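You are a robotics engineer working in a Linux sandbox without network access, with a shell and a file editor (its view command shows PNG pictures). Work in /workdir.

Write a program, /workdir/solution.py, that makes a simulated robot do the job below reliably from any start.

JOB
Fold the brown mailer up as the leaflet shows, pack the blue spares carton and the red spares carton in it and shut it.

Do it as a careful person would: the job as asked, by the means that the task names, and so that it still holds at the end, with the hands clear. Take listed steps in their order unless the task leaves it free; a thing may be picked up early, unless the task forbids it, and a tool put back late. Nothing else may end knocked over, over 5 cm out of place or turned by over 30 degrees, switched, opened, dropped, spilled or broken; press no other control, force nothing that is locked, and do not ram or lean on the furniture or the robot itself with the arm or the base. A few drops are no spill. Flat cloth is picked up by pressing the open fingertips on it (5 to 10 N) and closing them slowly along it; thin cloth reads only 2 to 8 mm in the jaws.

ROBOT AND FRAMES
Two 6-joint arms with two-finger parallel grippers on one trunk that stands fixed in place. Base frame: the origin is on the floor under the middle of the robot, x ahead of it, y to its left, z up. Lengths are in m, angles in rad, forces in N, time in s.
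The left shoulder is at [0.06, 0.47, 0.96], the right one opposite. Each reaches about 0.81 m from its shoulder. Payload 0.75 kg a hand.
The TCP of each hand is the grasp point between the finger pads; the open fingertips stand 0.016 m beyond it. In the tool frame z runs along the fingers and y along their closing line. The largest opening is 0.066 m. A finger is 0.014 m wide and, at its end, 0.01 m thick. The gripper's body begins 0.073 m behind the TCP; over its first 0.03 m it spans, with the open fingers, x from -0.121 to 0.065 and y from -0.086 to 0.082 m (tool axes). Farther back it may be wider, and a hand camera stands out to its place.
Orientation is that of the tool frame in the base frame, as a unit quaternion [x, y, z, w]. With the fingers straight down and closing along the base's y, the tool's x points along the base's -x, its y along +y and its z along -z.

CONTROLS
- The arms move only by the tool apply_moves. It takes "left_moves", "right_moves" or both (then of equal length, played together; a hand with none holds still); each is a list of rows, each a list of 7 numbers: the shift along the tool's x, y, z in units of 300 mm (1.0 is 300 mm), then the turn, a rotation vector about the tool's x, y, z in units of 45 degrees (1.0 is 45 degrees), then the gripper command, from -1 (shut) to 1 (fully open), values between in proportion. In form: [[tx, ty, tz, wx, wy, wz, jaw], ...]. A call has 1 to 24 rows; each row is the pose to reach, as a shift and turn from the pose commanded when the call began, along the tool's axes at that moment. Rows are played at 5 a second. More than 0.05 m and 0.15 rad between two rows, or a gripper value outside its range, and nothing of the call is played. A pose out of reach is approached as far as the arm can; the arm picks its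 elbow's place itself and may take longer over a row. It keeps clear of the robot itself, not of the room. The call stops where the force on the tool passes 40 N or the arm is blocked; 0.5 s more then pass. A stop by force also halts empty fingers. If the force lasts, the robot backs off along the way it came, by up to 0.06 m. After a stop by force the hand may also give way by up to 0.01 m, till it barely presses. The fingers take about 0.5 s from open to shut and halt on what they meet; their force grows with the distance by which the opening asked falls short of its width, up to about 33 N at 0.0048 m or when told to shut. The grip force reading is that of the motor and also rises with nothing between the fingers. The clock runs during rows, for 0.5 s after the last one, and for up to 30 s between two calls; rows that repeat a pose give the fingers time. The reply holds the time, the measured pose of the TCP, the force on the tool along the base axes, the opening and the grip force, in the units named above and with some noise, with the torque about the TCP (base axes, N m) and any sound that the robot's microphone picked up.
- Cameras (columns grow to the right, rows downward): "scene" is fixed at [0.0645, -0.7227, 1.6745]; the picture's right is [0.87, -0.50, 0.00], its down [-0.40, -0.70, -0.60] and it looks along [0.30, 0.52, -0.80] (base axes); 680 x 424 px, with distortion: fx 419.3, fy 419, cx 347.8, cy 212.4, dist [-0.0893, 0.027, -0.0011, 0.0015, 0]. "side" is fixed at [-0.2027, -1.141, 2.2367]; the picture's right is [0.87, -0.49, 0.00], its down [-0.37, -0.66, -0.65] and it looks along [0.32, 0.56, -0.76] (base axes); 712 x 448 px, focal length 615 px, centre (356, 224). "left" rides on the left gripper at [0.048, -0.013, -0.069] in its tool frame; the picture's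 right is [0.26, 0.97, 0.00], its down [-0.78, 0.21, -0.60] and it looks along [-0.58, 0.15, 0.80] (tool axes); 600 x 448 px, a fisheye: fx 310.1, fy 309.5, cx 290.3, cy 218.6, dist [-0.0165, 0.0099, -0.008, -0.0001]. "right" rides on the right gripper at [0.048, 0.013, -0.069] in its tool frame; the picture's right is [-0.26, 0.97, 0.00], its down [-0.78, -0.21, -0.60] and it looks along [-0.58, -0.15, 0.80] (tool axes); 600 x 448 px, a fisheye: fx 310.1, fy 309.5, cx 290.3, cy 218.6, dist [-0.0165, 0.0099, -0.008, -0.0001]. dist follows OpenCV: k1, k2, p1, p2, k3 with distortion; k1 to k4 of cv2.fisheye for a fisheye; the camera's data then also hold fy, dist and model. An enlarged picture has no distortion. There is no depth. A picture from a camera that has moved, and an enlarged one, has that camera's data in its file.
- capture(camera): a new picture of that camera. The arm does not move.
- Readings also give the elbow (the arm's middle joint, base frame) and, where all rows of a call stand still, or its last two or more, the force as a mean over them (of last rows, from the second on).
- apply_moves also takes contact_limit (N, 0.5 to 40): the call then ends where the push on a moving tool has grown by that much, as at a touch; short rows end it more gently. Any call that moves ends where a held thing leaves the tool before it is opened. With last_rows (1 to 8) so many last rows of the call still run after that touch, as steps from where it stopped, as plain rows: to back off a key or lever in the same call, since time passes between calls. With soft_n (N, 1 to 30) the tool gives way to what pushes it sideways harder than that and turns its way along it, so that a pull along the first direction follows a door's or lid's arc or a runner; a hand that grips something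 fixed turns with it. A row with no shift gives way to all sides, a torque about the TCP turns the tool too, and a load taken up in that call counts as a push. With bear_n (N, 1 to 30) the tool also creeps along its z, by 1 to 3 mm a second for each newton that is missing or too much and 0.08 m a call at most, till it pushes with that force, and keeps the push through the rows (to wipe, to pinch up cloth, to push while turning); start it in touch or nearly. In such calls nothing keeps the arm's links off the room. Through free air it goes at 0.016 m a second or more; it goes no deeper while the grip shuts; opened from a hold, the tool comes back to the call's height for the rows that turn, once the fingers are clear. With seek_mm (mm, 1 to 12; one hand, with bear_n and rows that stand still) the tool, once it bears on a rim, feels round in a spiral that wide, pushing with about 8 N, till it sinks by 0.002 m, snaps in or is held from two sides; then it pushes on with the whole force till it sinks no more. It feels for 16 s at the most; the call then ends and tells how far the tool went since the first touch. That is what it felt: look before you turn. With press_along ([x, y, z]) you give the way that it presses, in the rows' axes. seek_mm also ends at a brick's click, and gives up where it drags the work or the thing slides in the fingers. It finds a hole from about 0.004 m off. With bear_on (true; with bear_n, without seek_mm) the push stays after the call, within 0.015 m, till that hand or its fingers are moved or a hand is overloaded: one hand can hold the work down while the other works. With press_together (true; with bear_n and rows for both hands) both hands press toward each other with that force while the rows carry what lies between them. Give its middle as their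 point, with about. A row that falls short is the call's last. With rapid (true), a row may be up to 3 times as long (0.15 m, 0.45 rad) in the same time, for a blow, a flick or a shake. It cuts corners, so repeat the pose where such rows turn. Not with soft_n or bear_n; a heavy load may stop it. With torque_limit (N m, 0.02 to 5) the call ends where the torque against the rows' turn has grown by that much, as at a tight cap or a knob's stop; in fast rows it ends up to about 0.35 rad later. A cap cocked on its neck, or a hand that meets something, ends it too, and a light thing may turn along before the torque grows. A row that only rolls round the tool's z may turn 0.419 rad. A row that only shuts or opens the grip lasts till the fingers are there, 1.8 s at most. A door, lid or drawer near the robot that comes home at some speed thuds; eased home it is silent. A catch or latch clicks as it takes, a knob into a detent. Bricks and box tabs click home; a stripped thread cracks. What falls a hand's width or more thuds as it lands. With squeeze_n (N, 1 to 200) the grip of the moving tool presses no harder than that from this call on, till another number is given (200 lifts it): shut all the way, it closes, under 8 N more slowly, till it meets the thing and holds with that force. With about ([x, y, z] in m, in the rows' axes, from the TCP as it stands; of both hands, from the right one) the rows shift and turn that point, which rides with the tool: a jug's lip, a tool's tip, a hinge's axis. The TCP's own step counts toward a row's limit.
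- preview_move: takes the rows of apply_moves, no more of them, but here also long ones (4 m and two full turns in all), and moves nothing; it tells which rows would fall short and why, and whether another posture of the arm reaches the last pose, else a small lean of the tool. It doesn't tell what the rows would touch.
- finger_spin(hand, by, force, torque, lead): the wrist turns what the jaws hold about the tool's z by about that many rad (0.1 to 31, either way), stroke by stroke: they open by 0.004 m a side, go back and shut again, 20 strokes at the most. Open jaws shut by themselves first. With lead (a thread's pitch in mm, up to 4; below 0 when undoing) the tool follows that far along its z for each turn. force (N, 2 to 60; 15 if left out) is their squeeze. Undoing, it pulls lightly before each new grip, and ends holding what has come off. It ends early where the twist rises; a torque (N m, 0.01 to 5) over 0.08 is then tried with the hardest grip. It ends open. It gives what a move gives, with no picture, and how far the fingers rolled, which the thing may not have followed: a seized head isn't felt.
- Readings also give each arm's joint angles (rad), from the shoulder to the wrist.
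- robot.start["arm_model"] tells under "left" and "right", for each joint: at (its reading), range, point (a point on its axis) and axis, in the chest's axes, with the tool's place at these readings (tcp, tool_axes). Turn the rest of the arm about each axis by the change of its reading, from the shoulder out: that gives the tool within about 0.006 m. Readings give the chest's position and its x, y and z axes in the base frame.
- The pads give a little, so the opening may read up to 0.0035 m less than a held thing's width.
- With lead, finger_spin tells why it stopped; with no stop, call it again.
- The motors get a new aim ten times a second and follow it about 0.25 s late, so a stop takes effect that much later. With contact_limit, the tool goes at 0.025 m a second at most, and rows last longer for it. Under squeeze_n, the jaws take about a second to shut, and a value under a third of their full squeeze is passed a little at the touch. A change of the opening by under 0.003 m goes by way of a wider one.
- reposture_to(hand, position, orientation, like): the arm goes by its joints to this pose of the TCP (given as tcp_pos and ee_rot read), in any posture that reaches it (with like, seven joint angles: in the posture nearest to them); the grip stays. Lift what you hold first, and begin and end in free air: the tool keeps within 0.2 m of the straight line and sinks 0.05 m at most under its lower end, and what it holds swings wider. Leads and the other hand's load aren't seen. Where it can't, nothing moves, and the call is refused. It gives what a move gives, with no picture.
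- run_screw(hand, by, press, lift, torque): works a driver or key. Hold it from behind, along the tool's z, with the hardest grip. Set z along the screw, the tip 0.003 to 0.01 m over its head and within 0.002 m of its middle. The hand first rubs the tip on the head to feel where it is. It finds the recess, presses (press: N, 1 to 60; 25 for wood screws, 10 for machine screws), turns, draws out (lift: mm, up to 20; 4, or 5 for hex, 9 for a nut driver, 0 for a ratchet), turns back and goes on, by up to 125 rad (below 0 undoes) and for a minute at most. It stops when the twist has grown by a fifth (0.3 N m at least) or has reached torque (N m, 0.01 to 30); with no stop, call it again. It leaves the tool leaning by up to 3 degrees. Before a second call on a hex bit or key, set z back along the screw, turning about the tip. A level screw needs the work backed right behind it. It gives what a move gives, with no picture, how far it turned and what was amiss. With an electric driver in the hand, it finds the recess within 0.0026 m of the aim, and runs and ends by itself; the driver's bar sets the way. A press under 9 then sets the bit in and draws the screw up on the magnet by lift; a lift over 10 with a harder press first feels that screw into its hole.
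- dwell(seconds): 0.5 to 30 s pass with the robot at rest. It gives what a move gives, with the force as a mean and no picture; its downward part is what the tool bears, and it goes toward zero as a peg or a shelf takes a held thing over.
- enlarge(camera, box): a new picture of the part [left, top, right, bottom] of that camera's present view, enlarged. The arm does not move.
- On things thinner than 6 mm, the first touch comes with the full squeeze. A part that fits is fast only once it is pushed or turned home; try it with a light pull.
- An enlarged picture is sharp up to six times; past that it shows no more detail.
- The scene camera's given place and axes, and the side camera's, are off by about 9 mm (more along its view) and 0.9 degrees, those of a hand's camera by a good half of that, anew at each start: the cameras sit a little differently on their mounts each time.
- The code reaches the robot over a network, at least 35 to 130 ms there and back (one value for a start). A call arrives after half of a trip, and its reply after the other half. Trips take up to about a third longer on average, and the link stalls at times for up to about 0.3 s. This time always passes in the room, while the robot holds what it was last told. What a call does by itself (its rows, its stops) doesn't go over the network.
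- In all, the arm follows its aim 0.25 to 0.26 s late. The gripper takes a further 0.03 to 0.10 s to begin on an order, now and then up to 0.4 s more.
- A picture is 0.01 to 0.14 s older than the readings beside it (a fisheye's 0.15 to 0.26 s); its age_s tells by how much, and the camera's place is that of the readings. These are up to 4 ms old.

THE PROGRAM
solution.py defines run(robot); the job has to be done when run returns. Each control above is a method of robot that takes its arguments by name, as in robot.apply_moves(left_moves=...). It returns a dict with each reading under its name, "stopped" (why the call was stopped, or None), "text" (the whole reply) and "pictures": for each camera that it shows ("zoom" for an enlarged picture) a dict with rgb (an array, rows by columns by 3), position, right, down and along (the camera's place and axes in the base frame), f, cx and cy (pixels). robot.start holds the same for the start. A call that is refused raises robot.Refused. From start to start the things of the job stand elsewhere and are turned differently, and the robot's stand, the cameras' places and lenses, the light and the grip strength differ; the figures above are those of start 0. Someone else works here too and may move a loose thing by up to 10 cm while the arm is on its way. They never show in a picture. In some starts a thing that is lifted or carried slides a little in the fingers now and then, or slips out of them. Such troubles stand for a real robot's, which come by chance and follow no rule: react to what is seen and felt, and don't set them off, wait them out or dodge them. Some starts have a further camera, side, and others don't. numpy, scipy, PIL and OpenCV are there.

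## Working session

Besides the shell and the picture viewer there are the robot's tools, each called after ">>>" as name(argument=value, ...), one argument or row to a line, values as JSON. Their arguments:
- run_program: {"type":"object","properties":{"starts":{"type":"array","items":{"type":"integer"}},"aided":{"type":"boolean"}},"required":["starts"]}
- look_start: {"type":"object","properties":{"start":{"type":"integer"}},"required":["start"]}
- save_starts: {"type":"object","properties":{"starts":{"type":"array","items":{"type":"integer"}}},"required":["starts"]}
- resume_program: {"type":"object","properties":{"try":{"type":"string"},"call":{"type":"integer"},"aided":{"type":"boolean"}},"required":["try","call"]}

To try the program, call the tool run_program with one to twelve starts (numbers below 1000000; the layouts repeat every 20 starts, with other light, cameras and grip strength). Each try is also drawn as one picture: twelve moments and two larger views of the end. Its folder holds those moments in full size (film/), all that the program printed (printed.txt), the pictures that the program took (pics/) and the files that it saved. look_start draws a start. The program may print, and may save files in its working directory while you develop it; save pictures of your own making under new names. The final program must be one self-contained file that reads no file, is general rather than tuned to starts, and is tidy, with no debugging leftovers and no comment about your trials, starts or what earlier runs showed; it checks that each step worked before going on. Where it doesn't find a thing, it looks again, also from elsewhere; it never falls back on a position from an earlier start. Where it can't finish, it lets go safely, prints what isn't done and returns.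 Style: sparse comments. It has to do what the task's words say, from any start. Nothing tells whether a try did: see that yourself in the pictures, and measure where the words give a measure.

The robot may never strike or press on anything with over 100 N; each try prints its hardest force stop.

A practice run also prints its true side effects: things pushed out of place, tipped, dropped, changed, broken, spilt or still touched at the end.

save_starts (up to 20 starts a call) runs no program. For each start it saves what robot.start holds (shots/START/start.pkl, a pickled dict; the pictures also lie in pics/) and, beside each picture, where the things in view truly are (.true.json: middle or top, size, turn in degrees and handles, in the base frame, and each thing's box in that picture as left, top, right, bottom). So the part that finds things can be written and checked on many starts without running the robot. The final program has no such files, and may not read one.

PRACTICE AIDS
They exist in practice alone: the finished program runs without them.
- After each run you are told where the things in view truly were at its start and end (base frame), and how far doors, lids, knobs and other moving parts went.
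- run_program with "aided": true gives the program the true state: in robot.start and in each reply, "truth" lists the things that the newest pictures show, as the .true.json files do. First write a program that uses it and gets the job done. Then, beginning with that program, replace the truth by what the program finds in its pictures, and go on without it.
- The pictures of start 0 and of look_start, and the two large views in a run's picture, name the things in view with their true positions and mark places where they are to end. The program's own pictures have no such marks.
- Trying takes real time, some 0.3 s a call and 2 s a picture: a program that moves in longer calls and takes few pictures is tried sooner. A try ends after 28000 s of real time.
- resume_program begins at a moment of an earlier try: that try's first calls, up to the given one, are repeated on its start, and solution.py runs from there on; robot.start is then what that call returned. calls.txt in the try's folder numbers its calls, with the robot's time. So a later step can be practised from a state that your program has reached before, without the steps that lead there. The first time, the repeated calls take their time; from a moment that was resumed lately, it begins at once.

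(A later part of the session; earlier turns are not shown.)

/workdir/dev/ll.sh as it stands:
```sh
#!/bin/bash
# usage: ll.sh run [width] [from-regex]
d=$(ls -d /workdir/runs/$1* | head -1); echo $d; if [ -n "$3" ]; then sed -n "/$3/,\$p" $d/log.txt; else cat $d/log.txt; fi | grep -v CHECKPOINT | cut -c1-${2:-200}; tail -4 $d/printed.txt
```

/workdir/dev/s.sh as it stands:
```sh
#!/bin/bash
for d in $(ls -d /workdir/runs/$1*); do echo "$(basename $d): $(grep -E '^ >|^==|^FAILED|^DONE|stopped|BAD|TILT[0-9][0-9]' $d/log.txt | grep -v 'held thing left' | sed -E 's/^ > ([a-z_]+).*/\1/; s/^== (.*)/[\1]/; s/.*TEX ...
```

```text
truly, parts that move: brown mailer lid turns from 90 (shut) to 0 (open) degrees: -0 at the start, -0.2 to 91.4 on the way, 91.3 at the end; brown mailer back wall turns from 90 (shut) to 0 (open) degrees: -0 at the start, -0 to 144.2 on the way, 91.3 at the end; brown mailer left lid wing turns from 90 (shut) to 0 (open) degrees: 0 at the start, 0 to 172 on the way, 100.3 at the end; brown mailer left back ear turns from 90 (shut) to 0 (open) degrees: 0 at the start, -17.6 to 168.4 on the way, 89.5 at the end; brown mailer tuck flap turns from 90 (shut) to 0 (open) degrees: -0 at the start, -0 to 116.2 on the way, 88 at the end; brown mailer right lid wing turns from 90 (shut) to 0 (open) degrees: 0 at the start, 0 to 172 on the way, 103.3 at the end; brown mailer left outer wall turns from 90 (shut) to 0 (open) degrees: -0 at the start, -0.1 to 90.7 on the way, 89.6 at the end; brown mailer right back ear turns from 90 (shut) to 0 (open) degrees: 0 at the start, -17.6 to 162.1 on the way, 89.5 at the end

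start 111: the program ran to its end; ended at 1079 s after 478 calls; force stops 0; side effects: none; picture: runs/064_start111/film.png
truly, at the start (base frame, m): brown mailer middle [0.382, 0.07, 0.741], turned -108.0 degrees; blue spares carton middle [0.423, -0.163, 0.748], turned -91.0 degrees; brown mailer inside top [0.385, 0.069, 0.743], turned -108.0 degrees; red spares carton middle [0.667, -0.187, 0.748], turned 58.0 degrees; brown mailer left outer wall middle [0.42, 0.186, 0.741], turned to -0.0 degrees (shut 90.0, open 0.0); brown mailer left front ear middle [0.342, 0.201, 0.741], turned to -0.0 degrees (shut 90.0, open 0.0); brown mailer left wall top middle [0.43, 0.217, 0.741], turned to -0.0 degrees (shut 90.0, open 0.0); brown mailer left inner wall middle [0.44, 0.247, 0.741], turned to -0.0 degrees (shut 90.0, open 0.0); brown mailer front wall middle [0.306, 0.095, 0.741], turned to 0.0 degrees (shut 90.0, open 0.0); brown mailer left back ear middle [0.492, 0.152, 0.741], turned to 0.0 degrees (shut 90.0, open 0.0); brown mailer back wall middle [0.458, 0.045, 0.741], turned to -0.0 degrees (shut 90.0, open 0.0); brown mailer left lid wing middle [0.566, 0.118, 0.741], turned to 0.0 degrees (shut 90.0, open 0.0); brown mailer right front ear middle [0.271, -0.012, 0.741], turned to -0.0 degrees (shut 90.0, open 0.0); brown mailer lid middle [0.533, 0.02, 0.741], turned to -0.0 degrees (shut 90.0, open 0.0); brown mailer right outer wall middle [0.343, -0.046, 0.741], turned to -0.0 degrees (shut 90.0, open 0.0); brown mailer right back ear middle [0.422, -0.062, 0.741], turned to 0.0 degrees (shut 90.0, open 0.0)
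truly, at the end (base frame, m): brown mailer middle [0.37, 0.075, 0.741], turned -87.0 degrees; blue spares carton middle [0.36, 0.108, 0.751], turned -178.0 degrees; brown mailer inside top [0.374, 0.075, 0.743], turned -87.0 degrees; red spares carton middle [0.363, 0.043, 0.751], turned 3.0 degrees; brown mailer left wall top middle [0.366, 0.165, 0.8], turned to 81.1 degrees (shut 90.0, open 0.0); brown mailer right wall top middle [0.374, -0.015, 0.8], turned to 78.3 degrees (shut 90.0, open 0.0); brown mailer left outer wall middle [0.366, 0.168, 0.771], turned to 89.6 degrees (shut 90.0, open 0.0); brown mailer right outer wall middle [0.374, -0.018, 0.771], turned to 89.6 degrees (shut 90.0, open 0.0); brown mailer left front ear middle [0.333, 0.163, 0.772], turned to 89.4 degrees (shut 90.0, open 0.0); brown mailer left inner wall middle [0.366, 0.161, 0.772], turned to 98.1 degrees (shut 90.0, open 0.0); brown mailer right inner wall middle [0.374, -0.011, 0.773], turned to 100.9 degrees (shut 90.0, open 0.0); brown mailer right front ear middle [0.341, -0.017, 0.772], turned to 89.4 degrees (shut 90.0, open 0.0); brown mailer left lid wing middle [0.367, 0.153, 0.776], turned to 100.6 degrees (shut 90.0, open 0.0); brown mailer right lid wing middle [0.374, -0.002, 0.777], turned to 103.3 degrees (shut 90.0, open 0.0); brown mailer right back ear middle [0.402, -0.014, 0.769], turned to 89.5 degrees (shut 90.0, open 0.0); brown mailer left back ear middle [0.394, 0.166, 0.769], turned to 89.5 degrees (shut 90.0, open 0.0)
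truly, parts that move: brown mailer left outer wall turns from 90 (shut) to 0 (open) degrees: -0 at the start, -0 to 90.6 on the way, 89.6 at the end; brown mailer left front ear turns from 90 (shut) to 0 (open) degrees: -0 at the start, -27.9 to 167.2 on the way, 89.4 at the end; brown mailer left wall top turns from 90 (shut) to 0 (open) degrees: -0 at the start, -0.4 to 83.3 on the way, 81.1 at the end; brown mailer left inner wall turns from 90 (shut) to 0 (open) degrees: -0 at the start, -1.5 to 104.8 on the way, 98.1 at the end; brown mailer front wall turns from 90 (shut) to 0 (open) degrees: 0 at the start, 0 to 146.9 on the way, 82.6 at the end; brown mailer left back ear turns from 90 (shut) to 0 (open) degrees: 0 at the start, -17.2 to 161.9 on the way, 89.5 at the end; brown mailer back wall turns from 90 (shut) to 0 (open) degrees: -0 at the start, -0 to 144 on the way, 91.3 at the end; brown mailer left lid wing turns from 90 (shut) to 0 (open) degrees: 0 at the start, 0 to 172 on the way, 100.6 at the end

start 103: the program ran to its end; ended at 924 s after 434 calls; force stops 0; side effects: none; picture: runs/064_start103/film.png
truly, at the start (base frame, m): brown mailer middle [0.448, 0.164, 0.741], turned -71.0 degrees; blue spares carton middle [0.406, -0.142, 0.748], turned -35.0 degrees; brown mailer inside top [0.452, 0.166, 0.743], turned -71.0 degrees; red spares carton middle [0.627, -0.076, 0.748], turned 154.0 degrees; wing jig middle [0.539, -0.67, 0.763], turned -90.0 degrees; brown mailer front wall middle [0.372, 0.138, 0.741], turned to 0.0 degrees (shut 90.0, open 0.0); brown mailer left front ear middle [0.336, 0.244, 0.741], turned to -0.0 degrees (shut 90.0, open 0.0); brown mailer left outer wall middle [0.407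, 0.28, 0.741], turned to -0.0 degrees (shut 90.0, open 0.0); brown mailer right front ear middle [0.41, 0.032, 0.741], turned to -0.0 degrees (shut 90.0, open 0.0); brown mailer left wall top middle [0.397, 0.31, 0.741], turned to -0.0 degrees (shut 90.0, open 0.0); brown mailer left inner wall middle [0.386, 0.34, 0.741], turned to -0.0 degrees (shut 90.0, open 0.0); brown mailer right outer wall middle [0.488, 0.049, 0.741], turned to -0.0 degrees (shut 90.0, open 0.0); brown mailer back wall middle [0.524, 0.191, 0.741], turned to -0.0 degrees (shut 90.0, open 0.0); fifth rib middle [0.459, -0.373, 0.762], turned 0.0 degrees; brown mailer left back ear middle [0.485, 0.296, 0.741], turned to 0.0 degrees (shut 90.0, open 0.0); brown mailer right wall top middle [0.499, 0.018, 0.741], turned to -0.0 degrees (shut 90.0, open 0.0)
truly, at the end (base frame, m): brown mailer middle [0.376, 0.073, 0.741], turned -92.0 degrees; blue spares carton middle [0.366, 0.107, 0.751], turned -2.0 degrees; brown mailer inside top [0.38, 0.073, 0.743], turned -92.0 degrees; red spares carton middle [0.364, 0.038, 0.751], turned 178.0 degrees; brown mailer right wall top middle [0.373, -0.017, 0.8], turned to 79.4 degrees (shut 90.0, open 0.0); brown mailer left wall top middle [0.379, 0.163, 0.8], turned to 80.3 degrees (shut 90.0, open 0.0); brown mailer right outer wall middle [0.373, -0.02, 0.771], turned to 89.6 degrees (shut 90.0, open 0.0); brown mailer left outer wall middle [0.379, 0.166, 0.771], turned to 89.6 degrees (shut 90.0, open 0.0); brown mailer left front ear middle [0.346, 0.164, 0.772], turned to 89.4 degrees (shut 90.0, open 0.0); brown mailer right inner wall middle [0.373, -0.013, 0.773], turned to 99.7 degrees (shut 90.0, open 0.0); brown mailer right front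 ear middle [0.341, -0.016, 0.772], turned to 89.4 degrees (shut 90.0, open 0.0); brown mailer left inner wall middle [0.379, 0.159, 0.772], turned to 98.9 degrees (shut 90.0, open 0.0); brown mailer right lid wing middle [0.375, -0.004, 0.777], turned to 103.3 degrees (shut 90.0, open 0.0); brown mailer left lid wing middle [0.379, 0.151, 0.776], turned to 100.1 degrees (shut 90.0, open 0.0); brown mailer right back ear middle [0.402, -0.018, 0.769], turned to 89.5 degrees (shut 90.0, open 0.0); brown mailer left back ear middle [0.407, 0.162, 0.769], turned to 89.5 degrees (shut 90.0, open 0.0)
truly, parts that move: brown mailer front wall turns from 90 (shut) to 0 (open) degrees: 0 at the start, 0 to 147.4 on the way, 82.5 at the end; brown mailer left front ear turns from 90 (shut) to 0 (open) degrees: -0 at the start, -29.8 to 167.1 on the way, 89.4 at the end; brown mailer left outer wall turns from 90 (shut) to 0 (open) degrees: -0 at the start, -0 to 90.6 on the way, 89.6 at the end; brown mailer right front ear turns from 90 (shut) to 0 (open) degrees: -0 at the start, -29.8 to 172 on the way, 89.4 at the end; brown mailer left wall top turns from 90 (shut) to 0 (open) degrees: -0 at the start, -0.4 to 87.6 on the way, 80.3 at the end; brown mailer left inner wall turns from 90 (shut) to 0 (open) degrees: -0 at the start, -1.4 to 101.9 on the way, 98.9 at the end; brown mailer right outer wall turns from 90 (shut) to 0 (open) degrees: -0 at the start, -0.9 to 90.7 on the way, 89.6 at the end; brown mailer back wall turns from 90 (shut) to 0 (open) degrees: -0 at the start, -0 to 143.7 on the way, 91.3 at the end

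start 101: the program ran to its end; ended at 1054 s after 461 calls; force stops 0; side effects: none; picture: runs/064_start101/film.png
truly, at the start (base frame, m): brown mailer middle [0.385, 0.196, 0.741], turned -85.0 degrees; blue spares carton middle [0.545, -0.174, 0.748], turned -113.0 degrees; brown mailer inside top [0.389, 0.196, 0.743], turned -85.0 degrees; red spares carton middle [0.545, -0.029, 0.748], turned 107.0 degrees; brown mailer left back ear middle [0.453, 0.315, 0.741], turned to 0.0 degrees (shut 90.0, open 0.0); brown mailer left lid wing middle [0.534, 0.314, 0.741], turned to 0.0 degrees (shut 90.0, open 0.0); brown mailer left outer wall middle [0.373, 0.318, 0.741], turned to -0.0 degrees (shut 90.0, open 0.0); brown mailer left wall top middle [0.37, 0.35, 0.741], turned to -0.0 degrees (shut 90.0, open 0.0); brown mailer back wall middle [0.465, 0.204, 0.741], turned to -0.0 degrees (shut 90.0, open 0.0); brown mailer left inner wall middle [0.367, 0.381, 0.741], turned to -0.0 degrees (shut 90.0, open 0.0); brown mailer lid middle [0.544, 0.211, 0.741], turned to -0.0 degrees (shut 90.0, open 0.0); brown mailer left front ear middle [0.295, 0.3, 0.741], turned to -0.0 degrees (shut 90.0, open 0.0); brown mailer tuck flap middle [0.619, 0.218, 0.741], turned to -0.0 degrees (shut 90.0, open 0.0); brown mailer front wall middle [0.305, 0.188, 0.741], turned to 0.0 degrees (shut 90.0, open 0.0); wing jig middle [0.539, -0.62, 0.763], turned -90.0 degrees; brown mailer right back ear middle [0.474, 0.091, 0.741], turned to 0.0 degrees (shut 90.0, open 0.0)
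truly, at the end (base frame, m): brown mailer middle [0.377, 0.065, 0.741], turned -87.0 degrees; blue spares carton middle [0.367, 0.099, 0.751], turned -176.0 degrees; brown mailer inside top [0.381, 0.065, 0.743], turned -87.0 degrees; red spares carton middle [0.369, 0.032, 0.751], turned 3.0 degrees; brown mailer left wall top middle [0.371, 0.155, 0.8], turned to 79.5 degrees (shut 90.0, open 0.0); brown mailer right wall top middle [0.382, -0.025, 0.8], turned to 81.9 degrees (shut 90.0, open 0.0); brown mailer left outer wall middle [0.371, 0.159, 0.771], turned to 89.6 degrees (shut 90.0, open 0.0); brown mailer left front ear middle [0.339, 0.153, 0.772], turned to 89.4 degrees (shut 90.0, open 0.0); brown mailer right outer wall middle [0.383, -0.028, 0.771], turned to 89.6 degrees (shut 90.0, open 0.0); brown mailer left inner wall middle [0.372, 0.151, 0.773], turned to 99.6 degrees (shut 90.0, open 0.0); brown mailer right front ear middle [0.35, -0.027, 0.772], turned to 89.5 degrees (shut 90.0, open 0.0); brown mailer left lid wing middle [0.373, 0.142, 0.777], turned to 103.2 degrees (shut 90.0, open 0.0); brown mailer right inner wall middle [0.382, -0.021, 0.772], turned to 97.3 degrees (shut 90.0, open 0.0); brown mailer right lid wing middle [0.383, -0.012, 0.777], turned to 103.3 degrees (shut 90.0, open 0.0); brown mailer left back ear middle [0.4, 0.157, 0.769], turned to 89.5 degrees (shut 90.0, open 0.0); brown mailer right back ear middle [0.411, -0.023, 0.769], turned to 89.5 degrees (shut 90.0, open 0.0)
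truly, parts that move: brown mailer left back ear turns from 90 (shut) to 0 (open) degrees: 0 at the start, -21 to 164.2 on the way, 89.5 at the end; brown mailer left lid wing turns from 90 (shut) to 0 (open) degrees: 0 at the start, 0 to 172 on the way, 103.2 at the end; brown mailer left outer wall turns from 90 (shut) to 0 (open) degrees: -0 at the start, -0 to 90.6 on the way, 89.6 at the end; brown mailer left wall top turns from 90 (shut) to 0 (open) degrees: -0 at the start, -0.4 to 93.3 on the way, 79.5 at the end; brown mailer back wall turns from 90 (shut) to 0 (open) degrees: -0 at the start, -0 to 145.5 on the way, 91.3 at the end; brown mailer left inner wall turns from 90 (shut) to 0 (open) degrees: -0 at the start, -0.9 to 108 on the way, 99.6 at the end; brown mailer lid turns from 90 (shut) to 0 (open) degrees: -0 at the start, -0 to 91.4 on the way, 91.3 at the end; brown mailer left front ear turns from 90 (shut) to 0 (open) degrees: -0 at the start, -28 to 167.3 on the way, 89.4 at the end

start 102: the program ran to its end; ended at 984 s after 450 calls; force stops 1, the hardest at 40 N; side effects: none; picture: runs/064_start102/film.png
truly, at the start (base frame, m): brown mailer middle [0.348, 0.133, 0.741], turned -55.0 degrees; blue spares carton middle [0.419, -0.15, 0.748], turned 30.0 degrees; brown mailer inside top [0.351, 0.135, 0.743], turned -55.0 degrees; red spares carton middle [0.581, -0.14, 0.748], turned 97.0 degrees; brown mailer back wall middle [0.414, 0.179, 0.741], turned to -0.0 degrees (shut 90.0, open 0.0); brown mailer lid middle [0.479, 0.224, 0.741], turned to -0.0 degrees (shut 90.0, open 0.0); brown mailer left lid wing middle [0.421, 0.309, 0.741], turned to 0.0 degrees (shut 90.0, open 0.0); brown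 mailer left back ear middle [0.349, 0.27, 0.741], turned to 0.0 degrees (shut 90.0, open 0.0); brown mailer tuck flap middle [0.541, 0.266, 0.741], turned to -0.0 degrees (shut 90.0, open 0.0); brown mailer left outer wall middle [0.278, 0.234, 0.741], turned to -0.0 degrees (shut 90.0, open 0.0); brown mailer right lid wing middle [0.538, 0.139, 0.741], turned to 0.0 degrees (shut 90.0, open 0.0); brown mailer right back ear middle [0.477, 0.085, 0.741], turned to 0.0 degrees (shut 90.0, open 0.0); brown mailer left wall top middle [0.26, 0.26, 0.741], turned to -0.0 degrees (shut 90.0, open 0.0); brown mailer left inner wall middle [0.242, 0.286, 0.741], turned to -0.0 degrees (shut 90.0, open 0.0); brown mailer front wall middle [0.282, 0.087, 0.741], turned to 0.0 degrees (shut 90.0, open 0.0); brown mailer right outer wall middle [0.418, 0.032, 0.741], turned to -0.0 degrees (shut 90.0, open 0.0)
truly, at the end (base frame, m): brown mailer middle [0.369, 0.076, 0.741], turned -90.0 degrees; blue spares carton middle [0.357, 0.107, 0.751], turned 2.0 degrees; brown mailer inside top [0.373, 0.076, 0.743], turned -90.0 degrees; red spares carton middle [0.356, 0.042, 0.751], turned 6.0 degrees; brown mailer left wall top middle [0.37, 0.166, 0.8], turned to 79.6 degrees (shut 90.0, open 0.0); brown mailer right wall top middle [0.369, -0.015, 0.8], turned to 83.5 degrees (shut 90.0, open 0.0); brown mailer left outer wall middle [0.37, 0.169, 0.771], turned to 89.6 degrees (shut 90.0, open 0.0); brown mailer left front ear middle [0.338, 0.166, 0.771], turned to 89.4 degrees (shut 90.0, open 0.0); brown mailer left inner wall middle [0.37, 0.162, 0.773], turned to 99.6 degrees (shut 90.0, open 0.0); brown mailer left lid wing middle [0.371, 0.154, 0.776], turned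 to 100.2 degrees (shut 90.0, open 0.0); brown mailer right outer wall middle [0.369, -0.018, 0.771], turned to 89.5 degrees (shut 90.0, open 0.0); brown mailer left back ear middle [0.398, 0.166, 0.769], turned to 89.5 degrees (shut 90.0, open 0.0); brown mailer right front ear middle [0.338, -0.015, 0.771], turned to 89.4 degrees (shut 90.0, open 0.0); brown mailer right inner wall middle [0.369, -0.011, 0.772], turned to 95.8 degrees (shut 90.0, open 0.0); brown mailer right lid wing middle [0.37, -0.002, 0.777], turned to 103.3 degrees (shut 90.0, open 0.0); brown mailer right back ear middle [0.398, -0.015, 0.769], turned to 89.5 degrees (shut 90.0, open 0.0)
truly, parts that move: brown mailer back wall turns from 90 (shut) to 0 (open) degrees: -0 at the start, -0 to 146 on the way, 91.3 at the end; brown mailer lid turns from 90 (shut) to 0 (open) degrees: -0 at the start, -0 to 91.4 on the way, 91.3 at the end; brown mailer left lid wing turns from 90 (shut) to 0 (open) degrees: 0 at the start, 0 to 172 on the way, 100.2 at the end; brown mailer left back ear turns from 90 (shut) to 0 (open) degrees: 0 at the start, -22.3 to 164.1 on the way, 89.5 at the end; brown mailer tuck flap turns from 90 (shut) to 0 (open) degrees: -0 at the start, -0 to 116.2 on the way, 88.1 at the end; brown mailer left outer wall turns from 90 (shut) to 0 (open) degrees: -0 at the start, -0 to 90.7 on the way, 89.6 at the end; brown mailer right lid wing turns from 90 (shut) to 0 (open) degrees: 0 at the start, 0 to 172 on the way, 103.3 at the end; brown mailer right back ear turns from 90 (shut) to 0 (open) degrees: 0 at the start, -22.3 to 163.9 on the way, 89.5 at the end

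start 104: the program ran to its end; ended at 983 s after 449 calls; force stops 0; side effects: none; picture: runs/064_start104/film.png
truly, at the start (base frame, m): brown mailer middle [0.318, 0.09, 0.741], turned -91.0 degrees; blue spares carton middle [0.46, -0.129, 0.748], turned 98.0 degrees; brown mailer inside top [0.322, 0.09, 0.743], turned -91.0 degrees; red spares carton middle [0.529, -0.168, 0.748], turned -59.0 degrees; brown mailer back wall middle [0.398, 0.088, 0.741], turned to -0.0 degrees (shut 90.0, open 0.0); brown mailer left outer wall middle [0.321, 0.213, 0.741], turned to -0.0 degrees (shut 90.0, open 0.0); brown mailer front wall middle [0.237, 0.092, 0.741], turned to -0.0 degrees (shut 90.0, open 0.0); brown mailer left back ear middle [0.399, 0.201, 0.741], turned to 0.0 degrees (shut 90.0, open 0.0); brown mailer left front ear middle [0.241, 0.205, 0.741], turned to -0.0 degrees (shut 90.0, open 0.0); brown mailer left wall top middle [0.321, 0.245, 0.741], turned to -0.0 degrees (shut 90.0, open 0.0); brown mailer lid middle [0.477, 0.087, 0.741], turned to -0.0 degrees (shut 90.0, open 0.0); brown mailer right outer wall middle [0.315, -0.032, 0.741], turned to -0.0 degrees (shut 90.0, open 0.0); brown mailer right back ear middle [0.394, -0.024, 0.741], turned to 0.0 degrees (shut 90.0, open 0.0); brown mailer right inner wall middle [0.313, -0.096, 0.741], turned to -0.0 degrees (shut 90.0, open 0.0); brown mailer left inner wall middle [0.322, 0.277, 0.741], turned to -0.0 degrees (shut 90.0, open 0.0); brown mailer left lid wing middle [0.48, 0.19, 0.741], turned to 0.0 degrees (shut 90.0, open 0.0)
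truly, at the end (base frame, m): brown mailer middle [0.375, 0.072, 0.741], turned -89.0 degrees; blue spares carton middle [0.365, 0.037, 0.751], turned 2.0 degrees; brown mailer inside top [0.379, 0.072, 0.743], turned -89.0 degrees; red spares carton middle [0.36, 0.102, 0.751], turned -178.0 degrees; brown mailer left wall top middle [0.373, 0.162, 0.8], turned to 83.3 degrees (shut 90.0, open 0.0); brown mailer right wall top middle [0.377, -0.019, 0.8], turned to 81.6 degrees (shut 90.0, open 0.0); brown mailer left outer wall middle [0.373, 0.165, 0.771], turned to 89.5 degrees (shut 90.0, open 0.0); brown mailer left front ear middle [0.342, 0.161, 0.771], turned to 89.4 degrees (shut 90.0, open 0.0); brown mailer left inner wall middle [0.373, 0.158, 0.772], turned to 95.9 degrees (shut 90.0, open 0.0); brown mailer right outer wall middle [0.377, -0.022, 0.771], turned to 89.6 degrees (shut 90.0, open 0.0); brown mailer left lid wing middle [0.374, 0.15, 0.776], turned to 99.8 degrees (shut 90.0, open 0.0); brown mailer right inner wall middle [0.377, -0.015, 0.772], turned to 97.6 degrees (shut 90.0, open 0.0); brown mailer right front ear middle [0.345, -0.019, 0.771], turned to 89.4 degrees (shut 90.0, open 0.0); brown mailer left back ear middle [0.402, 0.162, 0.769], turned to 89.5 degrees (shut 90.0, open 0.0); brown mailer right lid wing middle [0.378, -0.006, 0.777], turned to 103.3 degrees (shut 90.0, open 0.0); brown mailer right back ear middle [0.405, -0.018, 0.769], turned to 89.5 degrees (shut 90.0, open 0.0)
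truly, parts that move: brown mailer back wall turns from 90 (shut) to 0 (open) degrees: -0 at the start, -0 to 145.6 on the way, 91.3 at the end; brown mailer left outer wall turns from 90 (shut) to 0 (open) degrees: -0 at the start, -0 to 90.7 on the way, 89.5 at the end; brown mailer front wall turns from 90 (shut) to 0 (open) degrees: -0 at the start, -0 to 147.3 on the way, 84.8 at the end; brown mailer left back ear turns from 90 (shut) to 0 (open) degrees: 0 at the start, -21.3 to 163.8 on the way, 89.5 at the end; brown mailer left front ear turns from 90 (shut) to 0 (open) degrees: -0 at the start, -29.5 to 169.2 on the way, 89.4 at the end; brown mailer left wall top turns from 90 (shut) to 0 (open) degrees: -0 at the start, -0.5 to 94.1 on the way, 83.3 at the end; brown mailer lid turns from 90 (shut) to 0 (open) degrees: -0 at the start, -0 to 91.4 on the way, 91.3 at the end; brown mailer right outer wall turns from 90 (shut) to 0 (open) degrees: -0 at the start, -0.7 to 90.7 on the way, 89.6 at the end

start 117: the program ran to its end; ended at 1117 s after 516 calls; force stops 2, the hardest at 40 N; side effects: none; picture: runs/064_start117/film.png
truly, at the start (base frame, m): brown mailer middle [0.37, 0.008, 0.741], turned 47.0 degrees; blue spares carton middle [0.591, -0.102, 0.748], turned -75.0 degrees; brown mailer inside top [0.368, 0.011, 0.743], turned 47.0 degrees; red spares carton middle [0.666, -0.18, 0.748], turned 34.0 degrees; brown mailer lid middle [0.254, 0.117, 0.741], turned to -0.0 degrees (shut 90.0, open 0.0); brown mailer back wall middle [0.311, 0.063, 0.741], turned to -0.0 degrees (shut 90.0, open 0.0); brown mailer tuck flap middle [0.199, 0.168, 0.741], turned to -0.0 degrees (shut 90.0, open 0.0); brown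 mailer right lid wing middle [0.324, 0.192, 0.741], turned to 0.0 degrees (shut 90.0, open 0.0); brown mailer left lid wing middle [0.183, 0.041, 0.741], turned to 0.0 degrees (shut 90.0, open 0.0); brown mailer right back ear middle [0.389, 0.144, 0.741], turned to 0.0 degrees (shut 90.0, open 0.0); brown mailer left back ear middle [0.236, -0.02, 0.741], turned to 0.0 degrees (shut 90.0, open 0.0); wing jig middle [0.539, -0.67, 0.763], turned -90.0 degrees; brown mailer right outer wall middle [0.454, 0.098, 0.741], turned to -0.0 degrees (shut 90.0, open 0.0); brown mailer left outer wall middle [0.287, -0.082, 0.741], turned to -0.0 degrees (shut 90.0, open 0.0); brown mailer right wall top middle [0.476, 0.121, 0.741], turned to -0.0 degrees (shut 90.0, open 0.0); brown mailer left wall top middle [0.265, -0.105, 0.741], turned to -0.0 degrees (shut 90.0, open 0.0)
truly, at the end (base frame, m): brown mailer middle [0.373, 0.065, 0.741], turned -90.0 degrees; blue spares carton middle [0.362, 0.097, 0.751], turned -179.0 degrees; brown mailer inside top [0.377, 0.065, 0.743], turned -90.0 degrees; red spares carton middle [0.365, 0.032, 0.751], turned 0.0 degrees; brown mailer left wall top middle [0.372, 0.155, 0.8], turned to 81.3 degrees (shut 90.0, open 0.0); brown mailer right wall top middle [0.373, -0.026, 0.8], turned to 81.9 degrees (shut 90.0, open 0.0); brown mailer left outer wall middle [0.372, 0.158, 0.771], turned to 89.6 degrees (shut 90.0, open 0.0); brown mailer right outer wall middle [0.374, -0.029, 0.771], turned to 89.6 degrees (shut 90.0, open 0.0); brown mailer left front ear middle [0.339, 0.154, 0.772], turned to 89.4 degrees (shut 90.0, open 0.0); brown mailer right front ear middle [0.341, -0.026, 0.772], turned to 89.4 degrees (shut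 90.0, open 0.0); brown mailer left inner wall middle [0.372, 0.151, 0.772], turned to 97.9 degrees (shut 90.0, open 0.0); brown mailer right inner wall middle [0.373, -0.022, 0.772], turned to 97.3 degrees (shut 90.0, open 0.0); brown mailer left lid wing middle [0.373, 0.143, 0.776], turned to 99.9 degrees (shut 90.0, open 0.0); brown mailer right lid wing middle [0.374, -0.013, 0.777], turned to 103.3 degrees (shut 90.0, open 0.0); brown mailer left back ear middle [0.401, 0.155, 0.769], turned to 89.5 degrees (shut 90.0, open 0.0); brown mailer right back ear middle [0.402, -0.025, 0.769], turned to 89.5 degrees (shut 90.0, open 0.0)
truly, parts that move: brown mailer lid turns from 90 (shut) to 0 (open) degrees: -0 at the start, -0 to 91.4 on the way, 91.3 at the end; brown mailer back wall turns from 90 (shut) to 0 (open) degrees: -0 at the start, -0.1 to 145.4 on the way, 91.3 at the end; brown mailer tuck flap turns from 90 (shut) to 0 (open) degrees: -0 at the start, -0.1 to 116.2 on the way, 88 at the end; brown mailer right lid wing turns from 90 (shut) to 0 (open) degrees: 0 at the start, 0 to 172 on the way, 103.3 at the end; brown mailer left lid wing turns from 90 (shut) to 0 (open) degrees: 0 at the start, 0 to 172 on the way, 99.9 at the end; brown mailer right back ear turns from 90 (shut) to 0 (open) degrees: 0 at the start, -20.8 to 161.3 on the way, 89.5 at the end; brown mailer left back ear turns from 90 (shut) to 0 (open) degrees: 0 at the start, -20.8 to 160.5 on the way, 89.5 at the end; brown mailer right outer wall turns from 90 (shut) to 0 (open) degrees: -0 at the start, -0.8 to 90.7 on the way, 89.6 at the end

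start 112: the program ran to its end; ended at 624 s after 288 calls; force stops 0; side effects: none; picture: runs/064_start112/film.png
truly, at the start (base frame, m): brown mailer middle [0.404, 0.206, 0.741], turned -94.0 degrees; blue spares carton middle [0.524, -0.104, 0.748], turned -101.0 degrees; brown mailer inside top [0.408, 0.206, 0.743], turned -94.0 degrees; red spares carton middle [0.569, 0.0, 0.748], turned 134.0 degrees; brown mailer left back ear middle [0.491, 0.313, 0.741], turned to 0.0 degrees (shut 90.0, open 0.0); brown mailer left outer wall middle [0.413, 0.329, 0.741], turned to -0.0 degrees (shut 90.0, open 0.0); brown mailer left wall top middle [0.415, 0.361, 0.741], turned to -0.0 degrees (shut 90.0, open 0.0); brown mailer back wall middle [0.485, 0.201, 0.741], turned to -0.0 degrees (shut 90.0, open 0.0); brown mailer left inner wall middle [0.418, 0.392, 0.741], turned to -0.0 degrees (shut 90.0, open 0.0); brown mailer left front ear middle [0.333, 0.324, 0.741], turned to -0.0 degrees (shut 90.0, open 0.0); brown mailer left lid wing middle [0.571, 0.298, 0.741], turned to 0.0 degrees (shut 90.0, open 0.0); brown mailer front wall middle [0.324, 0.212, 0.741], turned to 0.0 degrees (shut 90.0, open 0.0); brown mailer lid middle [0.563, 0.195, 0.741], turned to -0.0 degrees (shut 90.0, open 0.0); wing jig middle [0.539, -0.62, 0.763], turned -90.0 degrees; brown mailer right back ear middle [0.475, 0.089, 0.741], turned to 0.0 degrees (shut 90.0, open 0.0); brown mailer right outer wall middle [0.395, 0.084, 0.741], turned to -0.0 degrees (shut 90.0, open 0.0)
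truly, at the end (base frame, m): brown mailer middle [0.369, 0.066, 0.741], turned -89.0 degrees; blue spares carton middle [0.524, -0.104, 0.748], turned -101.0 degrees; brown mailer inside top [0.373, 0.066, 0.743], turned -89.0 degrees; red spares carton middle [0.569, 0.0, 0.748], turned 134.0 degrees; brown mailer left wall top middle [0.367, 0.156, 0.8], turned to 83.9 degrees (shut 90.0, open 0.0); brown mailer left inner wall middle [0.367, 0.152, 0.772], turned to 95.4 degrees (shut 90.0, open 0.0); brown mailer left outer wall middle [0.366, 0.16, 0.771], turned to 89.5 degrees (shut 90.0, open 0.0); brown mailer left front ear middle [0.336, 0.155, 0.77], turned to 89.4 degrees (shut 90.0, open 0.0); brown mailer left lid wing middle [0.429, 0.171, 0.849], turned to 1.0 degrees (shut 90.0, open 0.0); brown mailer left back ear middle [0.399, 0.157, 0.771], turned to 89.4 degrees (shut 90.0, open 0.0); brown mailer lid middle [0.432, 0.067, 0.849], turned to 0.0 degrees (shut 90.0, open 0.0); brown mailer front wall middle [0.316, 0.065, 0.77], turned to 87.0 degrees (shut 90.0, open 0.0); brown mailer back wall middle [0.423, 0.067, 0.771], turned to 83.8 degrees (shut 90.0, open 0.0); brown mailer tuck flap middle [0.44, 0.068, 0.924], turned to 0.6 degrees (shut 90.0, open 0.0); brown mailer right lid wing middle [0.434, -0.036, 0.849], turned to 1.2 degrees (shut 90.0, open 0.0); brown mailer right wall top middle [0.371, -0.024, 0.8], turned to 82.2 degrees (shut 90.0, open 0.0)
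truly, parts that move: brown mailer left back ear turns from 90 (shut) to 0 (open) degrees: 0 at the start, -21 to 165 on the way, 89.4 at the end; brown mailer left outer wall turns from 90 (shut) to 0 (open) degrees: -0 at the start, -0 to 90.7 on the way, 89.5 at the end; brown mailer left wall top turns from 90 (shut) to 0 (open) degrees: -0 at the start, -0.4 to 84.8 on the way, 83.9 at the end; brown mailer back wall turns from 90 (shut) to 0 (open) degrees: -0 at the start, -0 to 145.5 on the way, 83.8 at the end; brown mailer left inner wall turns from 90 (shut) to 0 (open) degrees: -0 at the start, -0 to 108 on the way, 95.4 at the end; brown mailer left front ear turns from 90 (shut) to 0 (open) degrees: -0 at the start, -27.9 to 168.4 on the way, 89.4 at the end; brown mailer left lid wing turns from 90 (shut) to 0 (open) degrees: 0 at the start, 0 to 1.2 on the way, 1 at the end; brown mailer front wall turns from 90 (shut) to 0 (open) degrees: 0 at the start, 0 to 147 on the way, 87 at the end
FAILED lock_left the left wall did not lock
```

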